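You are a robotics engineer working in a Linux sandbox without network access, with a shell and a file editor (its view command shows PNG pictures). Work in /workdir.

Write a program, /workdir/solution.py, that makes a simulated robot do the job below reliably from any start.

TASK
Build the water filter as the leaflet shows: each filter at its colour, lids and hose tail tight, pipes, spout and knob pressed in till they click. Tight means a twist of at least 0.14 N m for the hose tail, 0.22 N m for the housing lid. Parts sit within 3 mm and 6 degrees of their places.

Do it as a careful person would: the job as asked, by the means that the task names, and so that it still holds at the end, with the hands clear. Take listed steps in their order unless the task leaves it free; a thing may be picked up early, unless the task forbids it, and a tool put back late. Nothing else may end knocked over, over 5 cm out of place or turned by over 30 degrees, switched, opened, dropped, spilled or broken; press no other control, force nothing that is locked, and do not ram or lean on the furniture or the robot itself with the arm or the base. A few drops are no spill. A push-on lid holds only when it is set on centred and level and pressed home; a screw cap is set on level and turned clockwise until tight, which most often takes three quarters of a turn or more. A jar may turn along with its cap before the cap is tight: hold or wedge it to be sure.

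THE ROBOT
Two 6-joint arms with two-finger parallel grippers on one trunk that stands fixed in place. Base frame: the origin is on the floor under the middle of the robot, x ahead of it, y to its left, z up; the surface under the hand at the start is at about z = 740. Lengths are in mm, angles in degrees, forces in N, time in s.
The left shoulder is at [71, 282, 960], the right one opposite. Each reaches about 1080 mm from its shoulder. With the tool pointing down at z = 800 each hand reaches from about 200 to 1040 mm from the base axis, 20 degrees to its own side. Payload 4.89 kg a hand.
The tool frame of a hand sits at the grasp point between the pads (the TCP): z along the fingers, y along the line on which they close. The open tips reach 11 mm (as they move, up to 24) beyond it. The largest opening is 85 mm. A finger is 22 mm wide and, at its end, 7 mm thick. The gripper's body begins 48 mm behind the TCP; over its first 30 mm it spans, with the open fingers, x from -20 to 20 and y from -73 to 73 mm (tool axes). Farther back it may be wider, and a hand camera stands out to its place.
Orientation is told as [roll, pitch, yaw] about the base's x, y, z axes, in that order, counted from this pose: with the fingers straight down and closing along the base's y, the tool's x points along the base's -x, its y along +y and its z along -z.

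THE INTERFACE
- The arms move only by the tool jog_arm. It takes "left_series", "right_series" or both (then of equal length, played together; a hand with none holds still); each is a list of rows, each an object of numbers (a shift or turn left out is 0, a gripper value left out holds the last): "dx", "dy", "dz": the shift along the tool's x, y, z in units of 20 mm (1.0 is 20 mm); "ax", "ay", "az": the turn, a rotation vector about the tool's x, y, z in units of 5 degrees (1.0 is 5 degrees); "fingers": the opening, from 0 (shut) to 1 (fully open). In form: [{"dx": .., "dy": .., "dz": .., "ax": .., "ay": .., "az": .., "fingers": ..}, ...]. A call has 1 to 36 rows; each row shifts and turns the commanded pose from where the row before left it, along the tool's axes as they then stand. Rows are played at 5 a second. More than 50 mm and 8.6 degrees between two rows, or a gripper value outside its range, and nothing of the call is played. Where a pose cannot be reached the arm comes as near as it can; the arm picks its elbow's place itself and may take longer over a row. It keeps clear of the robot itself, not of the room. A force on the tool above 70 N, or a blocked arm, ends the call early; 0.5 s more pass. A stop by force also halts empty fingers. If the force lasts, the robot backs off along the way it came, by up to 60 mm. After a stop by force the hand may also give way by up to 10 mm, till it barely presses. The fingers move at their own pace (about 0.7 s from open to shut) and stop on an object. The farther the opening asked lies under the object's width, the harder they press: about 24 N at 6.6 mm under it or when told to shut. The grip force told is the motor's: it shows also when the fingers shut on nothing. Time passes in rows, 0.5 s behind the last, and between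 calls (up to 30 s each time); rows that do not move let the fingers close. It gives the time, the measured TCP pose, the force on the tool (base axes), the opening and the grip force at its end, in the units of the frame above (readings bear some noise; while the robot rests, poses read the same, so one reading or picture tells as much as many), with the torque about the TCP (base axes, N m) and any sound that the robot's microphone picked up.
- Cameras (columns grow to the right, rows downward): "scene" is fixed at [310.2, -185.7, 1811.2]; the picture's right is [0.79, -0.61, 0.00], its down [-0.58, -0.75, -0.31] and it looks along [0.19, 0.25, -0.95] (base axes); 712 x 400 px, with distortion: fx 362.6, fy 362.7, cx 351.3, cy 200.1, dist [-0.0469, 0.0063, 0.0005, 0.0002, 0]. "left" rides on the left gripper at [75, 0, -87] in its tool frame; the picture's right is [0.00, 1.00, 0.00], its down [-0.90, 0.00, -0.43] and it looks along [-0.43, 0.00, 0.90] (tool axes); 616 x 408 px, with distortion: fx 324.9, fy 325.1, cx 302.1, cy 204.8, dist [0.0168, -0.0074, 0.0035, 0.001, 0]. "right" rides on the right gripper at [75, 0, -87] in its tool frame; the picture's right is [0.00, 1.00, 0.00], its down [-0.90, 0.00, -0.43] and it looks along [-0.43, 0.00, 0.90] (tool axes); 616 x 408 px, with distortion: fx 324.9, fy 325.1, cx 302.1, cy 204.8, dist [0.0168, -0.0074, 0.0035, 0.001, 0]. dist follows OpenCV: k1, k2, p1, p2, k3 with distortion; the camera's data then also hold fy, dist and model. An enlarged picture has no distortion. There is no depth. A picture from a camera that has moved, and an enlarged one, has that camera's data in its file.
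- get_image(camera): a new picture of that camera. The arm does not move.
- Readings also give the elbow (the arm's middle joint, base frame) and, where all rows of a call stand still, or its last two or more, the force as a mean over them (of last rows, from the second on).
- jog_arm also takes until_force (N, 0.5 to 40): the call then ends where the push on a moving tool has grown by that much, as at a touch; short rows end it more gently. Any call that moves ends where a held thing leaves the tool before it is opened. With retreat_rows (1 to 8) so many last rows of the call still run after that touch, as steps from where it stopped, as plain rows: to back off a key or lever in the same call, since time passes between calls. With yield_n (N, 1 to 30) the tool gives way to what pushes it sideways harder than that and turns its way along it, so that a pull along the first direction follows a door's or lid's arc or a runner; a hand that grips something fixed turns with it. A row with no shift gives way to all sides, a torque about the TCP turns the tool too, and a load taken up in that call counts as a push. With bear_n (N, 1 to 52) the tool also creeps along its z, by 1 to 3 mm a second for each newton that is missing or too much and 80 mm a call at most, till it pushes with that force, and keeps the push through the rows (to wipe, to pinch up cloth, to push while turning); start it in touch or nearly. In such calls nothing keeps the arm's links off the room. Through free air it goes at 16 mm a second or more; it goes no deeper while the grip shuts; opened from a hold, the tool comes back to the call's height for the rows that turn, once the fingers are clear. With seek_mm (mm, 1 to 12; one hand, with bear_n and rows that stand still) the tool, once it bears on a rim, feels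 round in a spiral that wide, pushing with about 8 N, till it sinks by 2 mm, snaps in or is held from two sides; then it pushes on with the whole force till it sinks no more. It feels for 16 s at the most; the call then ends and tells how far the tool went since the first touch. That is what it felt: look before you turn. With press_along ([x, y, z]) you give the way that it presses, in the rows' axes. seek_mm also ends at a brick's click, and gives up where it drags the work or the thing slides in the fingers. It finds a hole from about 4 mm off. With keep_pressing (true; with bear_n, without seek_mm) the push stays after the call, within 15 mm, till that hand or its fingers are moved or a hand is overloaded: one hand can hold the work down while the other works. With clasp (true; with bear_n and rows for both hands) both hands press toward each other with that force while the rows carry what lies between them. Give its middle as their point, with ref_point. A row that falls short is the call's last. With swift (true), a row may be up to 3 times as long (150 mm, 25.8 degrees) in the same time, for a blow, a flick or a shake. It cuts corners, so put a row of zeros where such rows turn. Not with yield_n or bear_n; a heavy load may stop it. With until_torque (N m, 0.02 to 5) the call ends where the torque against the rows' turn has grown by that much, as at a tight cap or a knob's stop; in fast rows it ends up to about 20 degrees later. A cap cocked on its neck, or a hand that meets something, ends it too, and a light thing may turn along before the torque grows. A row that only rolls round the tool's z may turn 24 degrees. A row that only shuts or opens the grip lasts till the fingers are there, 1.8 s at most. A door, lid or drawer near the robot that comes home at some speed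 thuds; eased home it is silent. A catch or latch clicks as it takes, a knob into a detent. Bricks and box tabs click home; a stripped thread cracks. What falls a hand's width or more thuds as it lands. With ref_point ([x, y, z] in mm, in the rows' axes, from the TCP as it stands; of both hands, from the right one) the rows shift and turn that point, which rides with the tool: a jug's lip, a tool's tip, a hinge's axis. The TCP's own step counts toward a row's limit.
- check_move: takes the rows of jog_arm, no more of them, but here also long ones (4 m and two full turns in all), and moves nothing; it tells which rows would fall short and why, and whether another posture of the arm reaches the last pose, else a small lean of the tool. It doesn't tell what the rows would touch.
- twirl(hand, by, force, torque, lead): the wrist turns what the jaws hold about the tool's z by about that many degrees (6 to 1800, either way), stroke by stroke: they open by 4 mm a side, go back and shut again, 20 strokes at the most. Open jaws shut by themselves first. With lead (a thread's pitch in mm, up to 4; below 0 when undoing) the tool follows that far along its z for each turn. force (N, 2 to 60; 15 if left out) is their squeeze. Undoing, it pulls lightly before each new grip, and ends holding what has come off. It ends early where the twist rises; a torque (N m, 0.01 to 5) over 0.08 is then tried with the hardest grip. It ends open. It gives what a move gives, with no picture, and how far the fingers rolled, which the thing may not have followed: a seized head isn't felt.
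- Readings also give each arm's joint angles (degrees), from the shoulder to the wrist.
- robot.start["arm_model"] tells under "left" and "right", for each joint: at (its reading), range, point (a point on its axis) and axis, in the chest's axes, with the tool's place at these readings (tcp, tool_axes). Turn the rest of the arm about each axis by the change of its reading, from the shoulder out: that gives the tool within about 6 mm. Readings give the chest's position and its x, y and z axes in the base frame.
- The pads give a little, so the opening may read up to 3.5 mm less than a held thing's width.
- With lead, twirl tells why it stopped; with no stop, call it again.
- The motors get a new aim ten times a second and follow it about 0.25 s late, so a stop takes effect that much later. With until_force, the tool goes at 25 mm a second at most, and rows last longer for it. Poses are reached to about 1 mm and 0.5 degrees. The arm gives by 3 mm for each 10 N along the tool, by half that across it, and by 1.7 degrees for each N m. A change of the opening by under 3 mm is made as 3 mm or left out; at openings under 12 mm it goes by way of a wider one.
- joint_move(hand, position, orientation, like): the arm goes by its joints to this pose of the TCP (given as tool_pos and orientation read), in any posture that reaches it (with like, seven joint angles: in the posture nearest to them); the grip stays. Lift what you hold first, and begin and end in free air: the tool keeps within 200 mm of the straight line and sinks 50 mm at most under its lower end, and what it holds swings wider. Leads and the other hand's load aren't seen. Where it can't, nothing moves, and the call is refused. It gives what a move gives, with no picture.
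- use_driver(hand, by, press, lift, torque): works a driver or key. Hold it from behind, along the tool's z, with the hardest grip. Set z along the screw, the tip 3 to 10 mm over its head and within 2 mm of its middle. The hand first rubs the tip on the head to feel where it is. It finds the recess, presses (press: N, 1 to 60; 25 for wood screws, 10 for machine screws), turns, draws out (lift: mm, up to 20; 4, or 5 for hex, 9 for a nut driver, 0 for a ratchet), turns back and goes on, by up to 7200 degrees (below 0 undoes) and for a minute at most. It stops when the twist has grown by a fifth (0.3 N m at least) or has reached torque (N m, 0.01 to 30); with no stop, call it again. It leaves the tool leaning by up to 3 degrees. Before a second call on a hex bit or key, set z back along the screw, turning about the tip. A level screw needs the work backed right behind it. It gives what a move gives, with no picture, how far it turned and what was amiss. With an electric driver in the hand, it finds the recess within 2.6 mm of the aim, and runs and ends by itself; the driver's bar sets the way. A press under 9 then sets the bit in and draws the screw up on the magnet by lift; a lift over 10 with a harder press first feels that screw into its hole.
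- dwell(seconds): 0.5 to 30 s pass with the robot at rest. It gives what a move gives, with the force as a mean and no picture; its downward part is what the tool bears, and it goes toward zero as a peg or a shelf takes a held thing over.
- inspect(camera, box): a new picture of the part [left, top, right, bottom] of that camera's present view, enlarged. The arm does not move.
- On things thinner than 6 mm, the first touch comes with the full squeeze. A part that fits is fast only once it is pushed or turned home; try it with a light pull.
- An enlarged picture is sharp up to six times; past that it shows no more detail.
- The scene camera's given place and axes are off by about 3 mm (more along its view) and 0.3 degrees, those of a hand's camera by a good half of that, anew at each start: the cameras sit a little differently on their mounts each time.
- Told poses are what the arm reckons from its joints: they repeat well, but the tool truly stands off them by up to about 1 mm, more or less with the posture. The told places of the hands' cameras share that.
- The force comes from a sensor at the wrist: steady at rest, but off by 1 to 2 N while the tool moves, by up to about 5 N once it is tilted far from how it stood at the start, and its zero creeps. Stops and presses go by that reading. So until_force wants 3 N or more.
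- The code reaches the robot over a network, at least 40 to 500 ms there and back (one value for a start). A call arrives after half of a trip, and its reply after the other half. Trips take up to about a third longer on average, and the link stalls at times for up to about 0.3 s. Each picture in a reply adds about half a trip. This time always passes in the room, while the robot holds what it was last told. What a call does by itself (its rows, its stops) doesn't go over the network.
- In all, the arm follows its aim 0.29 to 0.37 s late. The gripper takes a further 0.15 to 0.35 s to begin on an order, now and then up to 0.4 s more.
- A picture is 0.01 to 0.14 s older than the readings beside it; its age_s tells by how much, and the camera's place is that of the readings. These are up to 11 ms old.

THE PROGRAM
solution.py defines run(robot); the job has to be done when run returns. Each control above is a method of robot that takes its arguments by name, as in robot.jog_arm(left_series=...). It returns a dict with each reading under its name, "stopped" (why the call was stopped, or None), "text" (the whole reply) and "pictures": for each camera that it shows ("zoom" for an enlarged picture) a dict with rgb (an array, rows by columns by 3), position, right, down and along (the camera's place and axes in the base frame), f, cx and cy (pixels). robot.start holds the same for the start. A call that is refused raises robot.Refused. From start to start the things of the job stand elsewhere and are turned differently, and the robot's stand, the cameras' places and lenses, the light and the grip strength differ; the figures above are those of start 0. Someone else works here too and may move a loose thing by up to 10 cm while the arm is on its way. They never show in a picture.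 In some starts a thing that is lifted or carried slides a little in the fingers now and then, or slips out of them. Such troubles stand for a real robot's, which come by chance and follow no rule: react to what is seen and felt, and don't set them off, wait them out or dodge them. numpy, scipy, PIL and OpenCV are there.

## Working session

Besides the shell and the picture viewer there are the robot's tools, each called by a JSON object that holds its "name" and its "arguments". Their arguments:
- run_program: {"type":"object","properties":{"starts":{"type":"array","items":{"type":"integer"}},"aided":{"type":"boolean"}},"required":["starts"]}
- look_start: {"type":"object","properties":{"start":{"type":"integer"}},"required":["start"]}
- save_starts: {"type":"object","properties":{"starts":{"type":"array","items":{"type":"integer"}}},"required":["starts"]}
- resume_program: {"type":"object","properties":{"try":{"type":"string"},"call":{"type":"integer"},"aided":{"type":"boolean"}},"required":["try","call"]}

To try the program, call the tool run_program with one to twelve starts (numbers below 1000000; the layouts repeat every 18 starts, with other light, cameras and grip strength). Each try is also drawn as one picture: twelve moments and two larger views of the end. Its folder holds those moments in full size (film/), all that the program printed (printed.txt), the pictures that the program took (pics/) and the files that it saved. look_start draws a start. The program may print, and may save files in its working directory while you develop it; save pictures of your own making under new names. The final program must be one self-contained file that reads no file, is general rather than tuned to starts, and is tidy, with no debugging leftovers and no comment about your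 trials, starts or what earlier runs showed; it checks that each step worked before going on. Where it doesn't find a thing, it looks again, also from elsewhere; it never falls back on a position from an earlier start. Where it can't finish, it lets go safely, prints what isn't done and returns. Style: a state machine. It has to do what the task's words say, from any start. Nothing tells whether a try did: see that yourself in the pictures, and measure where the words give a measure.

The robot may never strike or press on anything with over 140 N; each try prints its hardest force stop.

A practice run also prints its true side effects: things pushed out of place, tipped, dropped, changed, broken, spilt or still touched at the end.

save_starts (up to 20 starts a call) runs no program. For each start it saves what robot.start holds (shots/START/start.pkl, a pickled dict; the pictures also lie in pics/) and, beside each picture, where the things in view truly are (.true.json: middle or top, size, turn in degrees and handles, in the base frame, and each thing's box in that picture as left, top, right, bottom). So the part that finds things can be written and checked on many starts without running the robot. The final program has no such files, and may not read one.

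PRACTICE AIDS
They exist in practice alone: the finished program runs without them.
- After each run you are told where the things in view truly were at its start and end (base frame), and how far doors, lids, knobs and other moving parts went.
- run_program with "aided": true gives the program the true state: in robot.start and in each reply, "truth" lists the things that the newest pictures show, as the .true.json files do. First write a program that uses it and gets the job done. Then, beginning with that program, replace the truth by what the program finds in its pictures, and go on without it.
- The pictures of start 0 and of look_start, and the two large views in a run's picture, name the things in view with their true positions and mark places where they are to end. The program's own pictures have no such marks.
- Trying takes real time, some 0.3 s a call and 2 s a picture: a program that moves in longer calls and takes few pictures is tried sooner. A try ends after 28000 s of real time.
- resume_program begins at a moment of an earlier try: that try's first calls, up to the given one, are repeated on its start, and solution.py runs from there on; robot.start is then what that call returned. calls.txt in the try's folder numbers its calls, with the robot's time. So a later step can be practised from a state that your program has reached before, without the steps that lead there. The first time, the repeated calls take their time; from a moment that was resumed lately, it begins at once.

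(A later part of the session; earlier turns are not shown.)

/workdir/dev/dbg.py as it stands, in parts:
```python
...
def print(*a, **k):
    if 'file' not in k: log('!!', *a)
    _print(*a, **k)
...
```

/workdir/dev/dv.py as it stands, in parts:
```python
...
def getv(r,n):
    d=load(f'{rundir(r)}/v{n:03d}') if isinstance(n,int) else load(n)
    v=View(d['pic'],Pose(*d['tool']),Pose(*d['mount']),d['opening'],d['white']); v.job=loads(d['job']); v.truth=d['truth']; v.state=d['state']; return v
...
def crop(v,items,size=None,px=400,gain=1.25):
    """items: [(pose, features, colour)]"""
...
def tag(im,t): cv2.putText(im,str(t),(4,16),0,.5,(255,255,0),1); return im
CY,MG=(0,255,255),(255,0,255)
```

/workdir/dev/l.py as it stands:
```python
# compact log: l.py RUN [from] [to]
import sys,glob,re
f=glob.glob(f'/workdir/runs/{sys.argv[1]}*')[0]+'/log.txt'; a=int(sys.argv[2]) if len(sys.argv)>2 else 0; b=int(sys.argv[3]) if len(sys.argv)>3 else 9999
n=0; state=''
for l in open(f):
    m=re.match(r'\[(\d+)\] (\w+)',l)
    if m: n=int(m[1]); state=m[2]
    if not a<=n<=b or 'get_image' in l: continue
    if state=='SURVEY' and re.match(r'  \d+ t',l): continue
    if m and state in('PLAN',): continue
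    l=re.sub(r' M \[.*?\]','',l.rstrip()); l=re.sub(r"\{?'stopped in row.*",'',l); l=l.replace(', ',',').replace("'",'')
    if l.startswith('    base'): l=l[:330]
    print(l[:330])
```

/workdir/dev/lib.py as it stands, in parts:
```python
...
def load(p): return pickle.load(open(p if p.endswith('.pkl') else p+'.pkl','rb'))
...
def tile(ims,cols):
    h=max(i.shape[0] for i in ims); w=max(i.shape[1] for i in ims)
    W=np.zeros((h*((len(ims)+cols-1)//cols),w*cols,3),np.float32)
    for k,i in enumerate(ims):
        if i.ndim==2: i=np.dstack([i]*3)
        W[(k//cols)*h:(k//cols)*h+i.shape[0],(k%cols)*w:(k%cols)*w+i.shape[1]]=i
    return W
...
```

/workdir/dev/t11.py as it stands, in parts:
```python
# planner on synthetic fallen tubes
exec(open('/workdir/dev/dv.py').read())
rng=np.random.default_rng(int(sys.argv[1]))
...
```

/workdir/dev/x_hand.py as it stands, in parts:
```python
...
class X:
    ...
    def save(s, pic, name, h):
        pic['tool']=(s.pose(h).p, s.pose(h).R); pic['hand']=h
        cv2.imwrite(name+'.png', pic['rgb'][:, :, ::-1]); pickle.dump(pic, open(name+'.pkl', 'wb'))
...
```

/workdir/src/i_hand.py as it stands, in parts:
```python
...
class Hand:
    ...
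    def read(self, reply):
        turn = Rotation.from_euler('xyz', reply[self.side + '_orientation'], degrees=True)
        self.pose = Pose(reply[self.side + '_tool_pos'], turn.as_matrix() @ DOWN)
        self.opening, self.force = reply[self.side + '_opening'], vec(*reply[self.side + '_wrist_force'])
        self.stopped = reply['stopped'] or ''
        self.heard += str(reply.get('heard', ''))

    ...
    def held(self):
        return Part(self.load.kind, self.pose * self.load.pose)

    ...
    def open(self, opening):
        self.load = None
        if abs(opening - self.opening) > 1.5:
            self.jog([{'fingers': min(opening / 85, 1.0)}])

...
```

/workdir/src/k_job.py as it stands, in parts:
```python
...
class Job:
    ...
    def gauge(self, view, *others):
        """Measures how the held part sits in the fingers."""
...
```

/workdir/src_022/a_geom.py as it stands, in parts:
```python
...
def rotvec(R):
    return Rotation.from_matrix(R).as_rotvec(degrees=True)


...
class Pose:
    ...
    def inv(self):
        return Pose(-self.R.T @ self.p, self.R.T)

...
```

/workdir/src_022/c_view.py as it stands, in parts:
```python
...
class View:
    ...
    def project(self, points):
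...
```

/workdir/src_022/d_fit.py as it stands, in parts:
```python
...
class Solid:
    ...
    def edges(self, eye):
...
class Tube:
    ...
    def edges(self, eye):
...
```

```bash
cd /workdir; python3 dev/l.py 023 326 420
```

```text
[326] APPROACH link pipe right spin 0 lean -20 cost 5.4 drop 0.0 seat from [760.4,-221.3,831.9] to [776.7,104.4,759.9]
  327 t901.7 r 1  [733.2,-65.3,951.4] [0.2,0.7,13.3] F [-0.1,-0.5,-0.6] op 21.6
  328 t903.8 r 6  [745.1,-220.5,984.7] [0.0,-20.7,0.6] F [0.0,-0.3,-0.1] op 21.6 0.1
[328] GRASP
  329 t904.9 r 1  [750.7,-221.1,971.2] [0.0,-20.7,0.7] F [-0.3,-0.9,0.5] op 21.6 0.1
  330 t908.0 r 11 {until_force: 6} [769.2,-222.0,919.3] [0.0,-20.6,0.2] F [-0.5,-0.6,0.8] op 21.6 0.1
  331 t909.4 r 1  [769.2,-222.1,919.5] [0.0,-20.7,0.2] F [-0.6,-0.4,0.6] op 8.1 39.7
  332 t911.5 r 6  [769.1,-221.2,971.6] [0.0,-20.6,0.2] F [-0.4,-1.1,-0.2] op 8.1 40.0
[332] CARRY gap 44.9 off [7.8,-325.6]
  333 t912.8 r 2  [768.9,-191.5,974.6] [0.0,-20.6,0.1] F [-0.3,-1.3,0.0] op 8.1 39.4
    DROP link pipe at [38.7,-210.9,200.7]
  334 t914.3 r 1  [768.8,-191.6,974.6] [0.0,-20.7,0.1] F [-0.3,-1.2,0.0] op 16.8
!! Trouble: (injected) the link pipe slipped out of the fingers.
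[334] RECOVER
  335 t915.7 r 1  [768.8,-191.6,974.7] [0.0,-20.7,0.1] F [-0.2,-1.2,0.2] op 30.8 0.1
[335] SURVEY
    fallen link pipe 1.08 [-21.9,-212.6,-10.5] tilt 84 err [1.5,-1.2,0.9] tilt 84.2/85
    find_parts 11.0s
    base [729.6,19.3,774.4] -0.06 [(link,31,-286,1),(link,31,-332,1),(spou,19,-379,1),(link,-22,-213,84)]
[360] APPROACH link pipe left spin 300 lean 75 cost 18.2 drop 0 aside from [707.5,-193.2,763.9] to [605.4,179.5,868.6]
  361 t966.3 l 1  [537.6,470.1,1090.0] [0.1,0.0,0.0] F [-0.2,1.1,1.0] op 14.4 0.2
  362 t971.6 l 22  [733.1,-187.3,865.8] [4.6,-9.4,-20.8] F [-0.2,0.7,0.8] op 14.4
[362] GRASP
  363 t972.7 l 1  [734.1,-187.9,851.0] [4.6,-9.4,-20.8] F [-0.1,0.8,0.9] op 14.4 0.1
  364 t975.6 l 10 {until_force: 6} [742.6,-188.2,801.4] [4.7,-8.8,-20.9] F [0.1,1.1,0.8] op 14.4
  365 t977.5 l 5 {until_force: 4} [743.6,-187.5,793.8] [4.6,-9.4,-21.3] F [-0.1,0.7,0.7] op 14.4
  366 t979.2 l 1  [743.6,-187.0,793.9] [4.3,-9.3,-21.0] F [0.5,3.0,1.2] op 8.1 40.6
  367 t981.2 l 6  [743.0,-188.0,845.9] [4.2,-9.3,-21.1] F [0.2,0.7,0.1] op 8.1 39.6
    gauge 0.97 vs nominal [1.5,-2.3,0.4] [0.6,0.1,-0.6] err [1.9,-1.0,-1.0] tilt 83.8/82
[368] CARRY gap -47.8 off [183.7,-382.5]
  369 t987.0 l 22  [596.9,179.9,922.7] [-0.5,44.3,-0.1] F [-0.6,2.0,3.0] op 8.1 39.6
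[369] HAND_OVER gap 0.1 off [-0.0,0.3]
  370 t988.9 r 1  [330.1,-398.7,1100.1] [-0.1,0.1,-0.2] F [0.3,-1.1,0.0] op 22.4 0.2
  371 t992.8 r 15  [471.4,147.2,1061.4] [-30.7,-32.4,73.7] F [-0.2,-1.3,0.4] op 22.4 0.1
    gauge 0.71 vs nominal [-0.0,0.2,0.9] [2.4,1.3,-1.1] err [-0.3,-0.4,-1.8] tilt 28.0/28
  374 t994.6 r 1  [484.9,152.7,1053.8] [-28.7,-31.8,72.1] F [-0.4,-1.0,0.1] op 22.4
  375 t997.9 r 12 {until_force: 6} [519.0,168.4,1012.4] [-28.1,-31.9,71.8] F [0.0,-1.4,0.5] op 22.4 0.1
  376 t999.5 r 1  [519.1,168.4,1012.2] [-28.0,-31.3,71.7] F [-0.5,-1.2,0.8] op 8.1 39.5
  377 t1001.4 l 1  [597.0,180.0,922.9] [-0.5,44.3,-0.1] F [-0.8,1.7,2.1] op 15.6 0.1
  378 t1003.3 l 5  [646.2,180.2,972.4] [-0.5,44.3,-0.1] F [-0.6,2.2,2.0] op 15.6 0.2
  379 t1006.6 l 12  [329.2,449.1,1100.3] [0.1,-0.3,0.3] F [0.0,0.8,0.9] op 15.6 0.1
[379] CARRY gap 107.2 off [-174.0,75.3]
  380 t1013.0 r 27  [763.1,62.6,999.5] [0.3,-19.9,0.1] F [-0.4,-1.0,0.7] op 8.1 39.9
[380] AIM gap 72.3 off [0.4,-40.8]
    gauge 1.0 vs nominal [1.0,-0.3,-1.9] [-0.1,-0.5,-0.0] err [-0.9,-0.2,-4.2] tilt 0.4/0
    find_seat 0.99 [0.3,0.6,-0.1] [0.0,0.0,0.1] [729.9,20.0,774.4] 0.02
  382 t1014.9 r 3  [764.1,104.9,1001.1] [-0.2,-19.5,-0.3] F [-0.2,-1.6,0.2] op 8.1 40.1
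  383 t1016.7 r 5  [763.9,105.4,952.8] [0.6,-19.3,0.0] F [-0.4,-1.1,0.7] op 8.1 39.7
[383] LOWER gap 23.2 off [-0.8,1.8]
  384 t1019.8 r 11 {until_force: 5} [763.8,105.1,928.8] [0.0,-19.5,0.2] F [-0.8,-0.6,4.0] op 8.1 39.5
[384] PRESS gap -0.7 off [-0.3,-0.2]
  385 t1022.8 r 11 {until_force: 20} [764.0,104.8,927.5] [0.1,-20.1,0.1] F [-0.1,-1.4,1.6] op 8.1 40.0 row 11: TOUCH {heard: snap,
[385] RELEASE gap -1.9 off [1.7,-0.2]
  386 t1024.3 r 1  [764.2,105.0,926.6] [-0.1,-19.5,0.1] F [0.0,-0.9,0.3] op 21.6 0.1
  387 t1026.2 r 5  [740.7,105.1,993.4] [-0.1,-19.5,0.1] F [-0.2,-0.7,-0.3] op 21.6 0.1
[387] CHECK
[387] APPROACH link pipe right spin 0 lean -20 cost 5.3 drop 0.0 seat from [759.9,-267.2,832.7] to [776.9,20.0,760.4]
  388 t1029.3 r 11  [743.8,-267.3,986.3] [-0.2,-20.7,-0.1] F [-0.1,-0.3,0.5] op 21.6 0.2
[388] GRASP
  389 t1030.4 r 1  [749.5,-265.9,972.1] [-0.3,-20.7,0.4] F [-0.5,-0.9,0.5] op 21.6 0.1
  390 t1033.7 r 12 {until_force: 6} [768.9,-267.5,920.6] [-0.3,-20.7,0.4] F [-0.5,-0.8,0.3] op 21.6 0.1
  391 t1035.8 r 1  [768.8,-267.6,920.5] [0.2,-20.9,0.3] F [-0.3,-1.0,0.4] op 8.1 39.7
  392 t1037.8 r 6  [768.6,-267.7,972.0] [0.2,-20.9,0.2] F [-0.1,-0.8,-0.2] op 8.1 40.1
[392] CARRY gap 44.6 off [7.3,-287.1]
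  393 t1040.9 r 11  [763.8,-21.8,998.7] [0.0,-20.2,0.2] F [-0.3,-1.3,0.2] op 8.1 39.1
[393] AIM gap 71.1 off [0.4,-41.8]
    gauge 0.91 vs nominal [-8.0,0.0,3.6] [-0.0,3.2,0.0] err [1.3,0.2,-3.2] tilt 3.0/2
    find_seat 0.92 [-0.4,-0.2,-0.1] [0.0,0.0,-0.0] [729.5,19.8,774.3] 0.01
  395 t1042.4 r 1  [762.2,-22.4,996.2] [-0.4,-23.1,-0.3] F [0.3,-0.8,0.4] op 8.1 40.0
    gauge 0.96 vs nominal [-6.8,0.2,1.1] [0.1,2.6,-0.0] err [1.5,0.2,-5.0] tilt 0.5/1
    find_seat 1.0 [-0.1,-0.4,-0.1] [0.0,0.0,-0.0] [729.4,19.4,774.3] 0.01
  397 t1044.3 r 3  [762.1,20.0,997.5] [-0.1,-22.7,0.1] F [0.1,-1.2,0.1] op 8.1 40.0
  398 t1046.2 r 5  [762.8,19.5,949.0] [-0.1,-22.7,0.1] F [-0.1,-0.6,0.7] op 8.1 39.9
[398] LOWER gap 23.2 off [0.7,0.1]
  399 t1049.5 r 11 {until_force: 5} [762.8,19.3,923.7] [0.1,-22.7,0.0] F [-0.3,-0.8,1.4] op 8.1 39.8 row 11: TOUCH 
[399] PRESS gap -2.1 off [0.7,0.4]
  400 t1052.4 r 11 {until_force: 20} [765.4,19.7,922.2] [0.4,-23.4,-0.3] F [1.5,-0.4,0.8] op 8.1 39.4 row 11: TOUCH {heard: snap,
[400] RELEASE gap -3.4 off [5.3,1.6]
  401 t1053.9 r 1  [765.4,19.7,922.2] [0.3,-23.4,-0.3] F [-0.5,-1.0,0.7] op 21.6
  402 t1055.7 r 5  [738.1,19.2,986.6] [0.4,-23.4,-0.3] F [-0.3,-1.0,-0.6] op 21.6
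[402] CHECK
[402] APPROACH link pipe right spin 0 lean -20 cost 15.4 drop 0.0 seat from [759.8,-313.1,832.6] to [776.4,-65.6,760.3]
  403 t1057.2 r 1  [737.8,19.5,986.7] [0.4,-23.4,-0.3] F [-0.3,-0.7,-0.4] op 14.8 0.1
  404 t1060.2 r 10  [743.8,-312.6,985.7] [-0.2,-20.9,0.2] F [-0.2,-0.6,-0.4] op 14.8 0.1
[404] GRASP
  405 t1061.2 r 1  [750.5,-312.5,972.6] [0.1,-20.4,0.1] F [-0.5,-0.6,0.2] op 14.8 0.1
  406 t1064.5 r 12 {until_force: 6} [768.4,-312.7,919.4] [-0.2,-20.8,0.2] F [-0.7,-0.8,0.8] op 14.8 0.1
  407 t1066.2 r 1  [768.4,-312.7,919.5] [-0.2,-20.8,0.2] F [-0.3,-0.9,0.6] op 8.1 39.9
  408 t1068.2 r 6  [768.3,-312.7,971.8] [-0.2,-20.8,0.2] F [-0.3,-0.9,-0.3] op 8.1 39.4
[408] CARRY gap 45.5 off [7.8,-247.6]
  409 t1070.9 r 9  [763.7,-107.5,998.0] [0.1,-19.9,-0.1] F [0.1,-1.1,0.0] op 8.1 39.6
    DROP link pipe at [34.3,-126.9,223.7]
  410 t1072.4 r 1  [763.7,-107.6,998.0] [0.1,-19.9,-0.1] F [-0.2,-1.2,0.1] op 16.8
!! Trouble: (injected) the link pipe slipped out of the fingers.
[410] RECOVER
  411 t1074.1 r 1  [763.7,-107.6,998.0] [0.1,-19.9,-0.1] F [-0.3,-1.0,0.2] op 30.8 0.2
[411] SURVEY
    fallen link pipe 0.97 [-46.3,-126.4,-6.4] tilt 90 err [-70.6,-126.7,-74.5] tilt 90.2/0
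    find_parts 11.5s
    base [730.0,19.5,773.9] -0.17 [(spou,20,-379,1),(link,-46,-126,90)]
```

```bash
cd /workdir && python3 dev/l.py 023 412 720 | cut -c1-200
```

```text
[436] APPROACH link pipe left spin 300 lean 75 cost 17.1 drop 0 aside from [683.4,-106.7,767.5] to [631.1,179.9,824.8]
  437 t1127.1 l 1  [570.2,415.0,1089.9] [0.0,-0.1,0.0] F [-0.5,1.2,0.9] op 21.2 0.1
  438 t1131.5 l 17  [647.6,-77.9,869.4] [0.7,-15.1,-13.8] F [-0.5,0.8,0.9] op 21.2
[438] GRASP
  439 t1132.5 l 1  [653.6,-78.9,855.9] [0.7,-15.0,-13.8] F [-0.1,0.9,1.2] op 21.2 0.1
  440 t1135.6 l 11 {until_force: 6} [665.6,-82.2,806.0] [0.7,-15.0,-13.8] F [-0.3,0.3,1.1] op 21.2 0.1
  441 t1137.5 l 5 {until_force: 4} [666.5,-81.9,800.0] [0.3,-15.3,-13.6] F [-0.4,0.4,1.0] op 21.2
  442 t1139.1 l 1  [666.5,-81.9,799.9] [0.3,-15.3,-13.6] F [-0.1,0.5,1.1] op 8.1 39.4
  443 t1141.2 l 6  [666.4,-81.9,852.2] [0.3,-15.2,-13.6] F [-0.5,0.7,0.2] op 8.1 40.2
    gauge 0.97 vs nominal [1.6,-2.7,-1.5] [-0.5,-0.3,0.1] err [-69.6,-127.0,-22.2] tilt 90.8/0
[444] CARRY gap 8.0 off [135.2,-285.7]
  445 t1146.7 l 21  [597.2,179.1,924.0] [-0.2,45.5,-0.2] F [-0.8,1.9,2.8] op 8.1 39.5
[445] HAND_OVER gap 0.1 off [-0.6,-1.0]
  446 t1149.0 r 1  [330.4,-399.9,1100.3] [0.0,0.0,0.0] F [-0.4,-0.6,0.2] op 22.0 0.1
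  447 t1153.0 r 15  [496.8,146.9,1017.7] [-30.6,-31.9,73.8] F [-0.4,-1.0,0.6] op 22.0
    gauge 0.8 vs nominal [-3.7,5.7,-1.8] [3.8,2.3,1.7] err [-175.9,53.2,45.1] tilt 25.1/0
  450 t1154.8 r 1  [515.4,150.9,1012.1] [-25.8,-29.7,72.8] F [-0.4,-0.7,0.1] op 22.0 0.1
  451 t1158.1 r 12 {until_force: 6} [545.8,168.3,967.6] [-25.3,-29.8,72.5] F [-0.5,-0.7,0.6] op 22.0 0.2
  452 t1159.6 r 1  [545.7,168.3,968.0] [-25.2,-29.8,72.5] F [0.0,-1.1,0.9] op 8.1 39.8
  453 t1161.0 l 1  [597.3,179.2,924.0] [-0.2,45.5,-0.2] F [-0.5,1.8,2.9] op 21.6 0.1
  454 t1162.9 l 5  [647.7,178.9,973.2] [-0.2,45.4,-0.2] F [-1.2,1.9,3.0] op 21.6 0.1
  455 t1166.2 l 12  [329.9,449.5,1100.5] [0.3,0.1,0.0] F [-0.4,1.3,0.8] op 21.6 0.1
[455] CARRY gap 59.3 off [-155.9,244.7]
  456 t1171.6 r 22  [762.4,-108.1,999.9] [-0.3,-20.6,0.0] F [-0.6,-0.7,0.4] op 8.1 40.0
[456] AIM gap 73.6 off [-0.3,-43.3]
    gauge 0.66 vs nominal [-11.2,-0.3,2.7] [-0.2,4.0,0.0] err [-6.5,-128.6,74.3] tilt 3.5/0
    find_seat 0.93 [0.1,0.1,0.0] [0.0,0.0,0.2] [730.1,19.7,773.9] 0.02
  458 t1173.1 r 1  [763.3,-107.6,995.9] [0.6,-23.6,-0.3] F [-0.5,-0.4,0.2] op 8.1 39.8
    gauge 0.42 vs nominal [-21.9,0.7,2.1] [0.2,8.1,-0.0] err [-6.0,-126.3,69.7] tilt 4.6/0
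    find_seat 0.96 [-0.7,0.2,-0.0] [0.0,0.0,0.1] [729.4,19.9,773.9] 0.09
  460 t1174.6 r 1  [761.7,-106.8,996.9] [-0.9,-28.3,0.3] F [-0.5,-0.7,0.2] op 8.1 39.7
    gauge 0.93 vs nominal [-20.6,0.3,-2.2] [0.1,7.4,-0.0] err [4.1,0.2,-6.6] tilt 1.2/3
    find_seat 0.94 [0.8,-0.3,0.0] [0.0,0.0,-0.0] [730.2,19.6,773.9] 0.06
  462 t1176.1 r 1  [762.8,-107.5,1000.8] [0.1,-27.4,0.2] F [-0.2,-0.6,0.0] op 8.1 40.0
  463 t1177.5 r 3  [762.8,-66.2,1000.6] [0.2,-27.4,-0.3] F [-0.5,-1.0,0.4] op 8.1 40.2
  464 t1179.4 r 5  [762.9,-65.7,951.9] [-0.3,-27.2,0.4] F [-0.2,-0.6,0.7] op 8.1 39.8
[464] LOWER gap 23.0 off [-0.5,-0.8]
  465 t1182.0 r 11 {until_force: 5} [763.6,-65.3,935.0] [-0.2,-27.4,0.4] F [0.1,-0.4,1.8] op 8.1 39.5 row 9: TOUCH 
  466 t1199.5 r 3 {bear_n: 8,seek_mm: 4,press_along: [0.46019978478385165,0.003099054030583782,0.887809976261256]} [762.5,-66.0,934.3] [-0.3,-28.4,0.4] F [4.6,-1.0,8.6] op 8.1 39.7  {the right tool we
[466] PRESS gap 5.8 off [2.7,-1.0]
  467 t1202.3 r 11 {until_force: 20} [763.2,-65.2,934.3] [-0.2,-28.4,0.4] F [1.9,-1.0,1.4] op 8.1 39.9 row 10: TOUCH 
  468 t1205.8 r 15 {until_force: 28} [762.8,-65.1,934.4] [-0.1,-28.2,0.3] F [2.0,-0.1,2.7] op 8.1 39.0 row 14: TOUCH 
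  469 t1209.8 r 18 {until_force: 36} [763.2,-64.7,934.1] [0.1,-28.6,0.1] F [1.7,-0.4,3.0] op 8.1 40.1 row 16: TOUCH 
[469] RETRY gap 5.6 off [3.9,1.3]
  470 t1212.1 r 7  [762.8,-64.9,999.3] [-0.2,-27.2,0.2] F [-0.2,-0.6,-0.4] op 8.1 40.0
  471 t1213.6 r 3  [762.4,-108.0,1000.7] [0.4,-27.6,0.4] F [0.1,-0.2,0.1] op 8.1 39.6
[471] AIM gap 71.9 off [0.2,-41.1]
    gauge 0.91 vs nominal [-22.4,0.2,-1.1] [0.1,8.1,-0.0] err [3.9,0.6,-5.6] tilt 0.6/1
    find_seat 0.99 [-0.7,0.1,0.0] [0.0,0.0,-0.0] [729.6,19.7,773.9] 0.05
  473 t1215.5 r 3  [762.7,-64.7,999.9] [-0.4,-28.4,0.2] F [-0.1,-1.1,-0.1] op 8.1 39.3
  474 t1217.3 r 5  [761.7,-65.7,950.6] [0.0,-27.9,0.1] F [-0.1,-0.9,0.4] op 8.1 39.6
[474] LOWER gap 22.8 off [-0.8,-0.2]
  475 t1219.9 r 11 {until_force: 5} [762.3,-65.8,934.2] [0.1,-28.3,0.0] F [0.0,-0.6,1.3] op 8.1 39.9 row 9: TOUCH 
  476 t1237.4 r 3 {bear_n: 8,seek_mm: 4,press_along: [0.47408820904711624,-0.0015367221006106133,0.8804760124658043]} [762.3,-66.1,933.7] [0.1,-28.3,0.2] F [1.2,-0.8,7.3] op 8.1 39.8  {the right tool 
[476] PRESS gap 6.0 off [1.0,-0.3]
  477 t1240.1 r 11 {until_force: 20} [763.2,-65.3,933.6] [0.0,-28.5,1.3] F [1.3,-0.6,1.7] op 8.1 40.3 row 10: TOUCH 
  478 t1243.6 r 15 {until_force: 28} [762.7,-65.5,933.5] [0.0,-28.8,1.2] F [2.0,-0.8,3.3] op 8.1 39.9 row 14: TOUCH 
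  479 t1247.8 r 18 {until_force: 36} [763.5,-65.7,933.2] [0.3,-29.4,1.5] F [2.2,-0.6,2.9] op 8.1 39.8 row 17: TOUCH 
[479] RETRY gap 5.8 off [5.4,1.1]
  480 t1250.0 r 7  [762.5,-65.8,998.2] [-0.3,-28.1,1.8] F [-0.2,-0.9,-0.1] op 8.1 39.8
  481 t1251.5 r 3  [762.9,-107.1,999.6] [0.1,-27.8,0.0] F [-0.1,-0.4,0.0] op 8.1 40.3
[481] AIM gap 71.8 off [0.1,-41.4]
    gauge 0.98 vs nominal [-24.0,0.5,-0.1] [0.2,8.8,-0.0] err [3.8,-0.7,-5.7] tilt 1.0/1
    find_seat 0.98 [-0.1,-0.1,-0.0] [0.0,0.0,-0.0] [729.5,19.5,773.9] 0.05
  483 t1253.4 r 3  [761.5,-65.2,999.1] [-0.1,-28.9,0.0] F [-0.3,-1.3,0.2] op 8.1 39.4
  484 t1255.3 r 5  [762.1,-65.3,950.1] [-0.1,-28.9,0.0] F [-0.2,-1.1,0.6] op 8.1 39.2
[484] LOWER gap 23.3 off [0.8,0.4]
  485 t1257.9 r 11 {until_force: 5} [761.8,-65.6,933.6] [-0.1,-29.0,0.0] F [0.4,-0.9,1.6] op 8.1 40.0 row 9: TOUCH 
  486 t1275.3 r 3 {bear_n: 8,seek_mm: 4,press_along: [0.48480962024633706,0.001526498584244059,0.8746183750177416]} [762.6,-68.7,933.1] [0.3,-29.8,0.1] F [2.8,1.0,6.3] op 8.1 39.7  {the right tool wen
[486] RETRY gap 6.6 off [3.9,-1.9]
  487 t1277.6 r 7  [761.7,-69.4,994.1] [-0.4,-28.9,0.4] F [-0.2,-1.0,-0.2] op 8.1 39.3
!! Trouble: the link pipe does not go in.
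[487] RECOVER gap 67.3 off [0.4,-4.4]
[487] CARRY gap 74.3 off [-6.8,151.8]
  488 t1280.1 r 8  [769.5,-221.4,971.2] [-0.3,-28.9,0.0] F [-0.6,-0.6,0.1] op 8.1 38.9
[488] AIM gap 51.4 off [1.0,-0.1]
  489 t1281.2 r 1  [768.7,-220.9,972.0] [0.0,-28.5,-0.2] F [0.1,-1.1,0.1] op 8.1 40.0
[489] LOWER gap 52.1 off [-1.0,1.2]
  490 t1283.3 r 23 {until_force: 5} [768.8,-221.3,962.3] [0.0,-28.5,-0.2] F [-0.2,-0.6,1.4] op 8.1 39.8 row 7: TOUCH 
[490] RELEASE gap 42.4 off [-0.9,0.8]
  491 t1284.7 r 1  [768.8,-221.3,962.3] [0.0,-28.5,-0.2] F [-0.1,-1.0,0.9] op 21.6 0.1
  492 t1286.6 r 5  [735.1,-221.6,1023.5] [0.0,-28.5,-0.2] F [0.0,-0.5,-0.1] op 21.6
[492] SURVEY
    fallen link pipe 1.23 [-44.3,-255.1,-18.0] tilt 90 err [-69.3,-255.8,-86.1] tilt 90.1/0
    find_parts 10.9s
    base [729.4,19.2,773.9] -0.1 [(spou,19,-379,1),(link,-44,-255,90)]
[517] APPROACH link pipe right spin 90 lean 90 cost 13.2 drop 0 aside from [684.7,-235.8,755.9] to [616.2,-60.6,877.2]
  518 t1339.3 l 8  [329.9,450.0,1099.5] [0.2,-0.1,-0.1] F [0.0,0.7,0.6] op 85.2 0.1
  519 t1341.4 r 1  [329.7,-400.0,1099.6] [0.0,-0.1,0.0] F [-0.1,-0.7,0.0] op 21.2 0.1
  520 t1345.5 r 16  [723.7,-247.7,847.2] [0.1,-0.1,17.6] F [0.2,-0.5,0.6] op 21.2 0.1
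[520] GRASP
  521 t1346.5 r 1  [724.8,-248.1,832.2] [0.1,-0.1,17.1] F [0.3,-1.1,0.6] op 21.2 0.1
  522 t1349.6 r 11 {until_force: 6} [725.1,-248.1,781.6] [0.1,-0.1,17.1] F [0.2,-1.0,0.3] op 21.2 0.1
  523 t1351.7 r 6 {until_force: 4} [724.4,-247.6,774.1] [0.1,-0.1,17.6] F [-0.2,-0.9,0.5] op 21.2
  524 t1353.2 r 1  [724.4,-247.8,774.0] [0.1,-0.1,17.6] F [-0.2,-0.5,0.6] op 8.1 39.9
  525 t1355.2 r 6  [724.7,-248.5,826.1] [0.1,-0.1,17.6] F [-0.2,-0.6,-0.6] op 8.1 39.8
    gauge 0.89 vs nominal [0.1,3.2,-0.1] [0.6,-0.0,0.9] err [-69.1,-256.5,-34.9] tilt 90.7/0
[526] CARRY gap -68.9 off [151.5,-174.3]
  527 t1358.9 r 12  [597.5,-60.4,922.3] [0.8,45.9,0.1] F [1.1,-0.5,-0.3] op 8.1 39.9
[527] HAND_OVER gap 0.3 off [-0.1,0.4]
  528 t1360.6 l 1  [330.1,450.1,1099.6] [0.2,0.0,-0.1] F [0.1,0.6,0.7] op 21.6
  529 t1365.3 l 19  [453.4,-23.0,1044.3] [46.5,-14.3,-104.2] F [0.5,-0.6,0.6] op 21.6
    gauge 0.65 vs nominal [0.0,0.2,-0.4] [-0.3,-0.0,0.2] err [-194.7,-56.7,90.8] tilt 43.8/0
  532 t1367.2 l 1  [462.7,-28.4,1033.5] [45.5,-14.0,-104.5] F [0.2,-0.5,0.7] op 21.6
  533 t1370.5 l 12 {until_force: 6} [498.9,-46.9,995.7] [45.5,-14.0,-104.5] F [0.2,-0.7,1.0] op 21.6
  534 t1372.2 l 1  [498.9,-46.9,995.8] [45.2,-13.4,-104.4] F [-0.1,-0.8,0.9] op 8.1 39.8
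  535 t1373.8 r 1  [597.5,-60.4,922.3] [0.8,45.9,0.1] F [0.7,-0.2,-0.5] op 21.6
  536 t1375.7 r 5  [647.2,-61.9,971.4] [0.8,45.6,0.0] F [0.4,-0.6,-0.9] op 21.2
  537 t1379.2 r 13  [329.7,-399.4,1098.7] [0.2,-0.3,-0.3] F [0.2,-0.4,-0.1] op 21.2 0.1
[537] CARRY gap 115.1 off [-162.4,5.8]
  538 t1385.6 l 27  [762.3,-107.7,999.3] [-0.2,-19.7,0.0] F [-0.5,0.0,0.4] op 8.1 39.9
[538] AIM gap 72.6 off [-0.3,-42.4]
    gauge 0.96 vs nominal [1.3,0.1,-1.6] [0.0,-0.5,0.0] err [-1.7,-127.9,68.0] tilt 0.2/0
    find_seat 0.97 [1.1,0.3,0.1] [0.0,0.0,-0.0] [730.5,19.6,774.0] -0.11
  540 t1387.5 l 3  [764.5,-64.8,1000.4] [-0.2,-19.6,0.0] F [0.6,0.1,0.2] op 8.1 39.7
  541 t1389.3 l 5  [764.3,-65.7,952.2] [-0.3,-19.7,0.1] F [0.1,0.1,0.5] op 8.1 40.0
[541] LOWER gap 23.4 off [0.7,-0.9]
  542 t1392.6 l 11 {until_force: 5} [763.5,-65.4,928.0] [0.0,-19.3,0.0] F [0.2,0.0,1.5] op 8.1 40.4 row 11: TOUCH 
[542] PRESS gap -0.8 off [-1.3,0.2]
  543 t1395.6 l 11 {until_force: 20} [764.0,-65.0,927.1] [0.0,-19.5,0.0] F [0.7,0.8,1.8] op 8.1 39.7 row 11: TOUCH {heard: snap,
[543] RELEASE gap -1.7 off [-0.2,0.6]
  544 t1397.0 l 1  [763.5,-66.2,926.7] [0.0,-19.5,0.0] F [0.3,0.0,0.5] op 21.6 0.1
  545 t1398.9 l 5  [740.0,-65.6,992.3] [0.0,-19.5,0.0] F [0.9,0.4,0.3] op 21.6
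[545] CHECK
[545] APPROACH spout right spin 0 lean -32 cost 10.1 drop 0.0 seat from [747.7,-359.7,845.0] to [777.2,-130.5,760.0]
  546 t1403.3 l 17  [331.8,450.9,1103.4] [0.4,0.0,-0.4] F [-0.3,0.2,0.6] op 21.6
  547 t1405.0 r 1  [329.8,-399.4,1098.5] [0.2,-0.2,-0.3] F [-0.3,-0.7,0.1] op 24.4 0.1
  548 t1408.4 r 12  [721.8,-359.4,998.6] [-0.1,-32.6,0.1] F [-0.4,-0.8,0.5] op 24.4
[548] GRASP
  549 t1409.4 r 1  [730.6,-359.3,986.5] [0.1,-32.7,0.0] F [-0.4,-1.2,0.8] op 24.4
  550 t1412.5 r 11 {until_force: 6} [760.0,-359.6,940.3] [0.1,-32.7,0.0] F [0.0,-1.0,0.7] op 24.4
  551 t1414.2 r 1  [759.9,-359.7,940.4] [0.1,-32.7,0.0] F [0.1,-1.0,1.0] op 10.8 39.6
  552 t1416.2 r 6  [759.8,-359.8,991.6] [0.1,-32.7,0.0] F [-0.3,-1.2,-0.6] op 10.8 39.7
[552] CARRY gap 44.2 off [6.5,-229.0]
  553 t1419.1 r 10  [754.5,-129.5,1012.9] [-0.1,-32.0,0.1] F [0.2,-1.6,-0.2] op 10.8 39.6
    DROP spout at [24.3,-149.0,238.9]
  554 t1420.6 r 1  [755.3,-128.9,1013.2] [-0.1,-32.0,0.1] F [0.1,-1.4,0.3] op 18.9 0.1
!! Trouble: (injected) the spout slipped out of the fingers.
[554] RECOVER
  555 t1422.3 r 1  [755.3,-129.0,1013.2] [-0.1,-32.0,0.1] F [0.0,-1.5,0.3] op 32.8
[555] SURVEY
    fallen spout 0.83 [-51.9,-133.5,-7.8] tilt 89
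    find_parts 11.2s
    base [729.3,19.2,774.0] -0.13 [(spou,-52,-134,89)]
[580] APPROACH spout left spin 270 lean 90 cost 2.9 drop 0.0 aside from [677.1,-114.3,766.2] to [638.7,99.5,755.3]
  581 t1478.4 l 1  [533.5,436.6,1090.0] [0.0,0.0,0.2] F [0.1,1.0,0.7] op 24.4 0.1
  582 t1484.5 l 26  [578.5,-112.0,849.7] [-1.2,19.7,-111.9] F [0.2,0.6,0.5] op 24.4
[582] GRASP
  583 t1485.6 l 1  [581.5,-108.5,836.1] [-1.1,20.2,-111.4] F [0.5,0.7,0.5] op 24.4 0.1
  584 t1488.5 l 10 {until_force: 6} [586.8,-92.2,789.3] [-0.8,19.7,-111.6] F [-0.1,0.5,0.5] op 24.4
  585 t1490.5 l 6 {until_force: 4} [587.9,-90.5,781.3] [-0.8,19.7,-111.6] F [0.2,0.9,0.6] op 24.4 0.1
  586 t1492.2 l 1  [588.3,-89.3,782.1] [-0.5,19.9,-110.5] F [-0.2,4.6,2.2] op 15.2 40.0
!! Trouble: the spout was missed.
[586] RECOVER
  587 t1494.3 l 1  [588.1,-89.5,781.7] [-0.7,20.2,-110.7] F [0.4,1.0,0.4] op 29.2
  588 t1496.2 l 5  [580.2,-112.6,847.4] [-0.8,19.7,-111.7] F [0.0,1.3,-0.1] op 29.2 0.1
[588] SURVEY
    fallen spout 0.83 [-54.0,-136.8,-7.2] tilt 89
    find_parts 11.2s
    base [729.1,19.5,774.3] -0.12 [(spou,-54,-137,89)]
[612] APPROACH spout right spin 90 lean -75 cost 2.7 drop 0.0 aside from [674.8,-117.2,767.1] to [638.2,-60.4,755.6]
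  613 t1553.0 r 1  [596.2,-362.1,1090.2] [0.2,0.2,0.0] F [0.0,-0.9,0.6] op 24.8
  614 t1557.1 r 16  [586.8,-89.1,858.9] [0.2,-5.0,65.0] F [-0.3,-0.8,0.6] op 24.8
[614] GRASP
  615 t1558.1 r 1  [587.9,-87.1,843.4] [0.7,-5.0,64.9] F [-0.2,-1.1,0.5] op 24.8
  616 t1561.0 r 10 {until_force: 6} [588.7,-84.0,794.7] [0.7,-5.0,64.4] F [0.2,-1.4,0.7] op 24.8
  617 t1563.1 r 6 {until_force: 4} [588.7,-83.9,786.1] [0.2,-5.0,65.0] F [-0.3,-1.0,0.8] op 24.8 0.1
  618 t1564.8 r 1  [589.1,-82.5,787.6] [-0.2,-5.0,66.0] F [-0.1,2.5,3.1] op 15.2 40.0
!! Trouble: the spout was missed.
[618] RECOVER
  619 t1566.6 r 1  [589.0,-82.5,787.4] [-0.2,-5.1,66.0] F [-0.4,-1.0,0.2] op 29.6 0.1
  620 t1568.5 r 5  [586.7,-89.2,856.4] [0.4,-4.7,64.9] F [-0.1,-0.9,-0.1] op 29.6 0.1
[620] SURVEY
    fallen spout 0.81 [-55.1,-135.7,-6.6] tilt 90
    find_parts 10.3s
    base [729.4,19.3,774.1] -0.11 [(spou,-55,-136,90)]
[644] APPROACH spout left spin 285 lean 75 cost 29.9 drop 0 aside from [674.0,-116.3,767.4] to [627.0,163.7,825.9]
  645 t1618.0 l 1  [547.5,479.7,1090.4] [0.2,-0.1,0.0] F [-0.4,1.1,1.0] op 17.2 0.1
  646 t1622.6 l 18  [661.1,-82.4,869.4] [5.3,-15.5,-27.1] F [-0.7,0.3,0.6] op 17.2
[646] GRASP
  647 t1623.6 l 1  [663.7,-82.5,854.3] [5.3,-15.5,-27.1] F [-0.1,0.9,0.6] op 17.2 0.1
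  648 t1626.7 l 11 {until_force: 6} [677.9,-84.7,805.3] [5.3,-15.5,-27.1] F [0.0,1.0,0.3] op 17.2 0.1
  649 t1628.7 l 5 {until_force: 4} [679.4,-84.3,801.1] [5.3,-15.0,-27.7] F [-0.5,0.4,1.1] op 17.2 0.1 row 5: TOUCH 
  650 t1630.3 l 1  [679.3,-84.3,801.1] [5.3,-15.0,-27.7] F [-0.7,0.1,0.3] op 10.8 39.7
  651 t1632.4 l 6  [678.9,-83.8,853.0] [5.3,-15.0,-27.7] F [0.1,0.8,-0.4] op 10.8 39.9
    gauge 0.73 vs nominal [0.0,0.4,0.3] [0.1,-0.2,1.0]
[652] CARRY gap 5.1 off [142.9,-290.2]
  653 t1637.9 l 21  [598.0,178.9,923.2] [0.4,44.7,-30.6] F [-0.2,1.7,1.5] op 10.8 40.4
[653] HAND_OVER gap -0.7 off [-1.6,-0.5]
  654 t1639.8 r 1  [330.5,-399.7,1099.8] [-0.1,-0.2,0.2] F [-0.1,-0.7,0.3] op 24.4 0.1
  655 t1643.3 r 16  [457.6,103.8,1040.1] [-26.0,-33.7,54.5] F [0.2,-1.1,1.2] op 24.4 0.1
!! Trouble: the right hand did not arrive: it fell short.
[655] RECOVER gap -0.7 off [-1.6,-0.5]
  656 t1645.2 r 5  [412.2,92.7,1092.4] [-26.0,-33.8,54.6] F [0.1,-0.6,0.3] op 24.4
  657 t1648.9 r 14  [328.7,-399.6,1099.5] [-0.1,-0.4,-0.2] F [-0.1,-0.4,0.4] op 24.4
[657] CARRY gap 44.9 off [-146.0,290.3]
  658 t1654.1 l 21  [680.6,-84.9,852.5] [6.4,-15.0,-27.5] F [0.5,1.0,0.4] op 10.4 39.7
[658] AIM gap 50.3 off [0.7,0.6]
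  659 t1655.1 l 1  [679.9,-84.1,854.3] [6.4,-15.5,-28.0] F [-0.2,0.7,-0.6] op 10.4 39.5
[659] LOWER gap 53.0 off [-0.2,0.5]
  660 t1660.7 l 23 {until_force: 5} [681.0,-86.0,800.9] [6.3,-15.5,-27.4] F [-0.2,0.7,1.5] op 10.8 40.0 row 23: TOUCH 
[660] RELEASE gap -0.4 off [1.4,-0.5]
  661 t1662.2 l 1  [681.0,-86.0,801.2] [6.3,-15.5,-27.4] F [0.0,0.9,1.9] op 17.6
  662 t1664.0 l 5  [661.4,-84.5,867.6] [6.3,-15.5,-27.4] F [0.2,0.9,0.2] op 17.6 0.1
[662] SURVEY
    fallen spout 0.81 [-53.1,-138.5,-5.9] tilt 91
    find_parts 11.3s
    base [729.4,19.4,773.9] -0.1 [(spou,-53,-139,91)]
[687] FINISH
  688 t1719.3 r 8  [330.4,-399.9,1100.5] [0.0,0.1,0.2] F [-0.2,-1.1,0.7] op 85.2 0.1
!! undone [18]
```

```bash
cd /workdir && cat > dev/g1.py <<'EOF'
exec(open('/workdir/dev/dv.py').read())
ims=[]
for n in map(int,sys.argv[2:]):
    v=getv(sys.argv[1],n); h=v.job.hand; im=v.rgb.copy()*1.2
    parts=[h.held] if h.load else v.job.bench.loose
    for part in parts:
        for f in part.kind.outline:
            p=part.pose
            for u in v.project(p(f.edges(p.inv()(v.camera.p))[0]))[::2]:
                x,y=int(round(u[0])),int(round(u[1]))
                if 0<=x<616 and 0<=y<408: im[y,x]=CY
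    ims.append(tag(np.ascontiguousarray(im[::-1,::-1]),n))
save(tile(ims,2))
EOF
python3 dev/g1.py 023 448 449 530 531 482 539
```

```text
(no output)
```

View /workdir/dev/v.png

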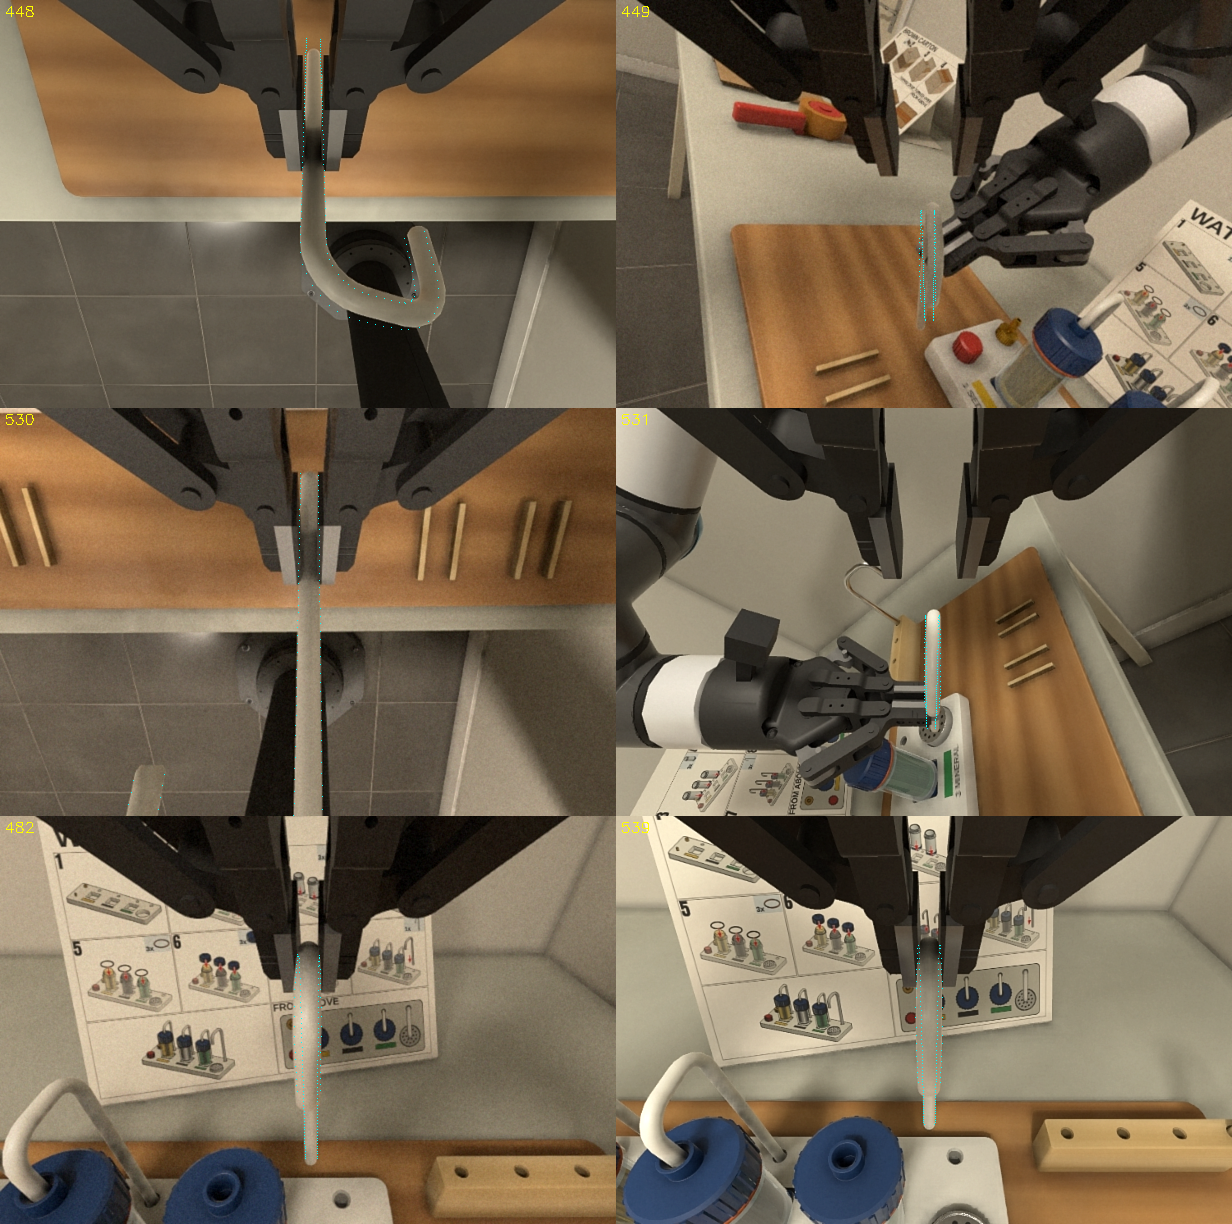

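```bash
cd /workdir && cat > dev/g2.py <<'EOF'
exec(open('/workdir/dev/dv.py').read())
ims=[]
for n in map(int,sys.argv[2:]):
    a,b=getv(sys.argv[1],n),getv(sys.argv[1],n+1); j=a.job; h=j.hand; p0=h.held.pose; k=h.load.kind
    s=j.gauge(a,b); p1=h.held.pose; s2=j.gauge(a,b); p2=h.held.pose
    d=p0.inv()*p1; e=p1.inv()*p2; print(n,round(s,2),d.p.round(1),rotvec(d.R).round(1),round(s2,2),e.p.round(1),rotvec(e.R).round(1))
    for v in (a,b): ims.append(tag(crop(v,[(p2,k.outline,CY)],px=500),n))
save(tile(ims,2))
EOF
python3 dev/g2.py 023 372 448 530
```

```text
372 0.71 [-1.6  2.5  0.4] [ 1.8  1.2 -0.5] 0.71 [-0.1  0.1 -0. ] [ 0.1  0.1 -0. ]
448 0.8 [-5.3  8.5 -0.2] [4.2 2.6 1.7] 0.81 [-0.1  0.1 -0. ] [0. 0. 0.]
530 0.65 [-0.1 -3.  -0.2] [-0.9  0.  -0.7] 0.67 [-0.  -0.2 -0.3] [-0.1  0.  -0. ]
```

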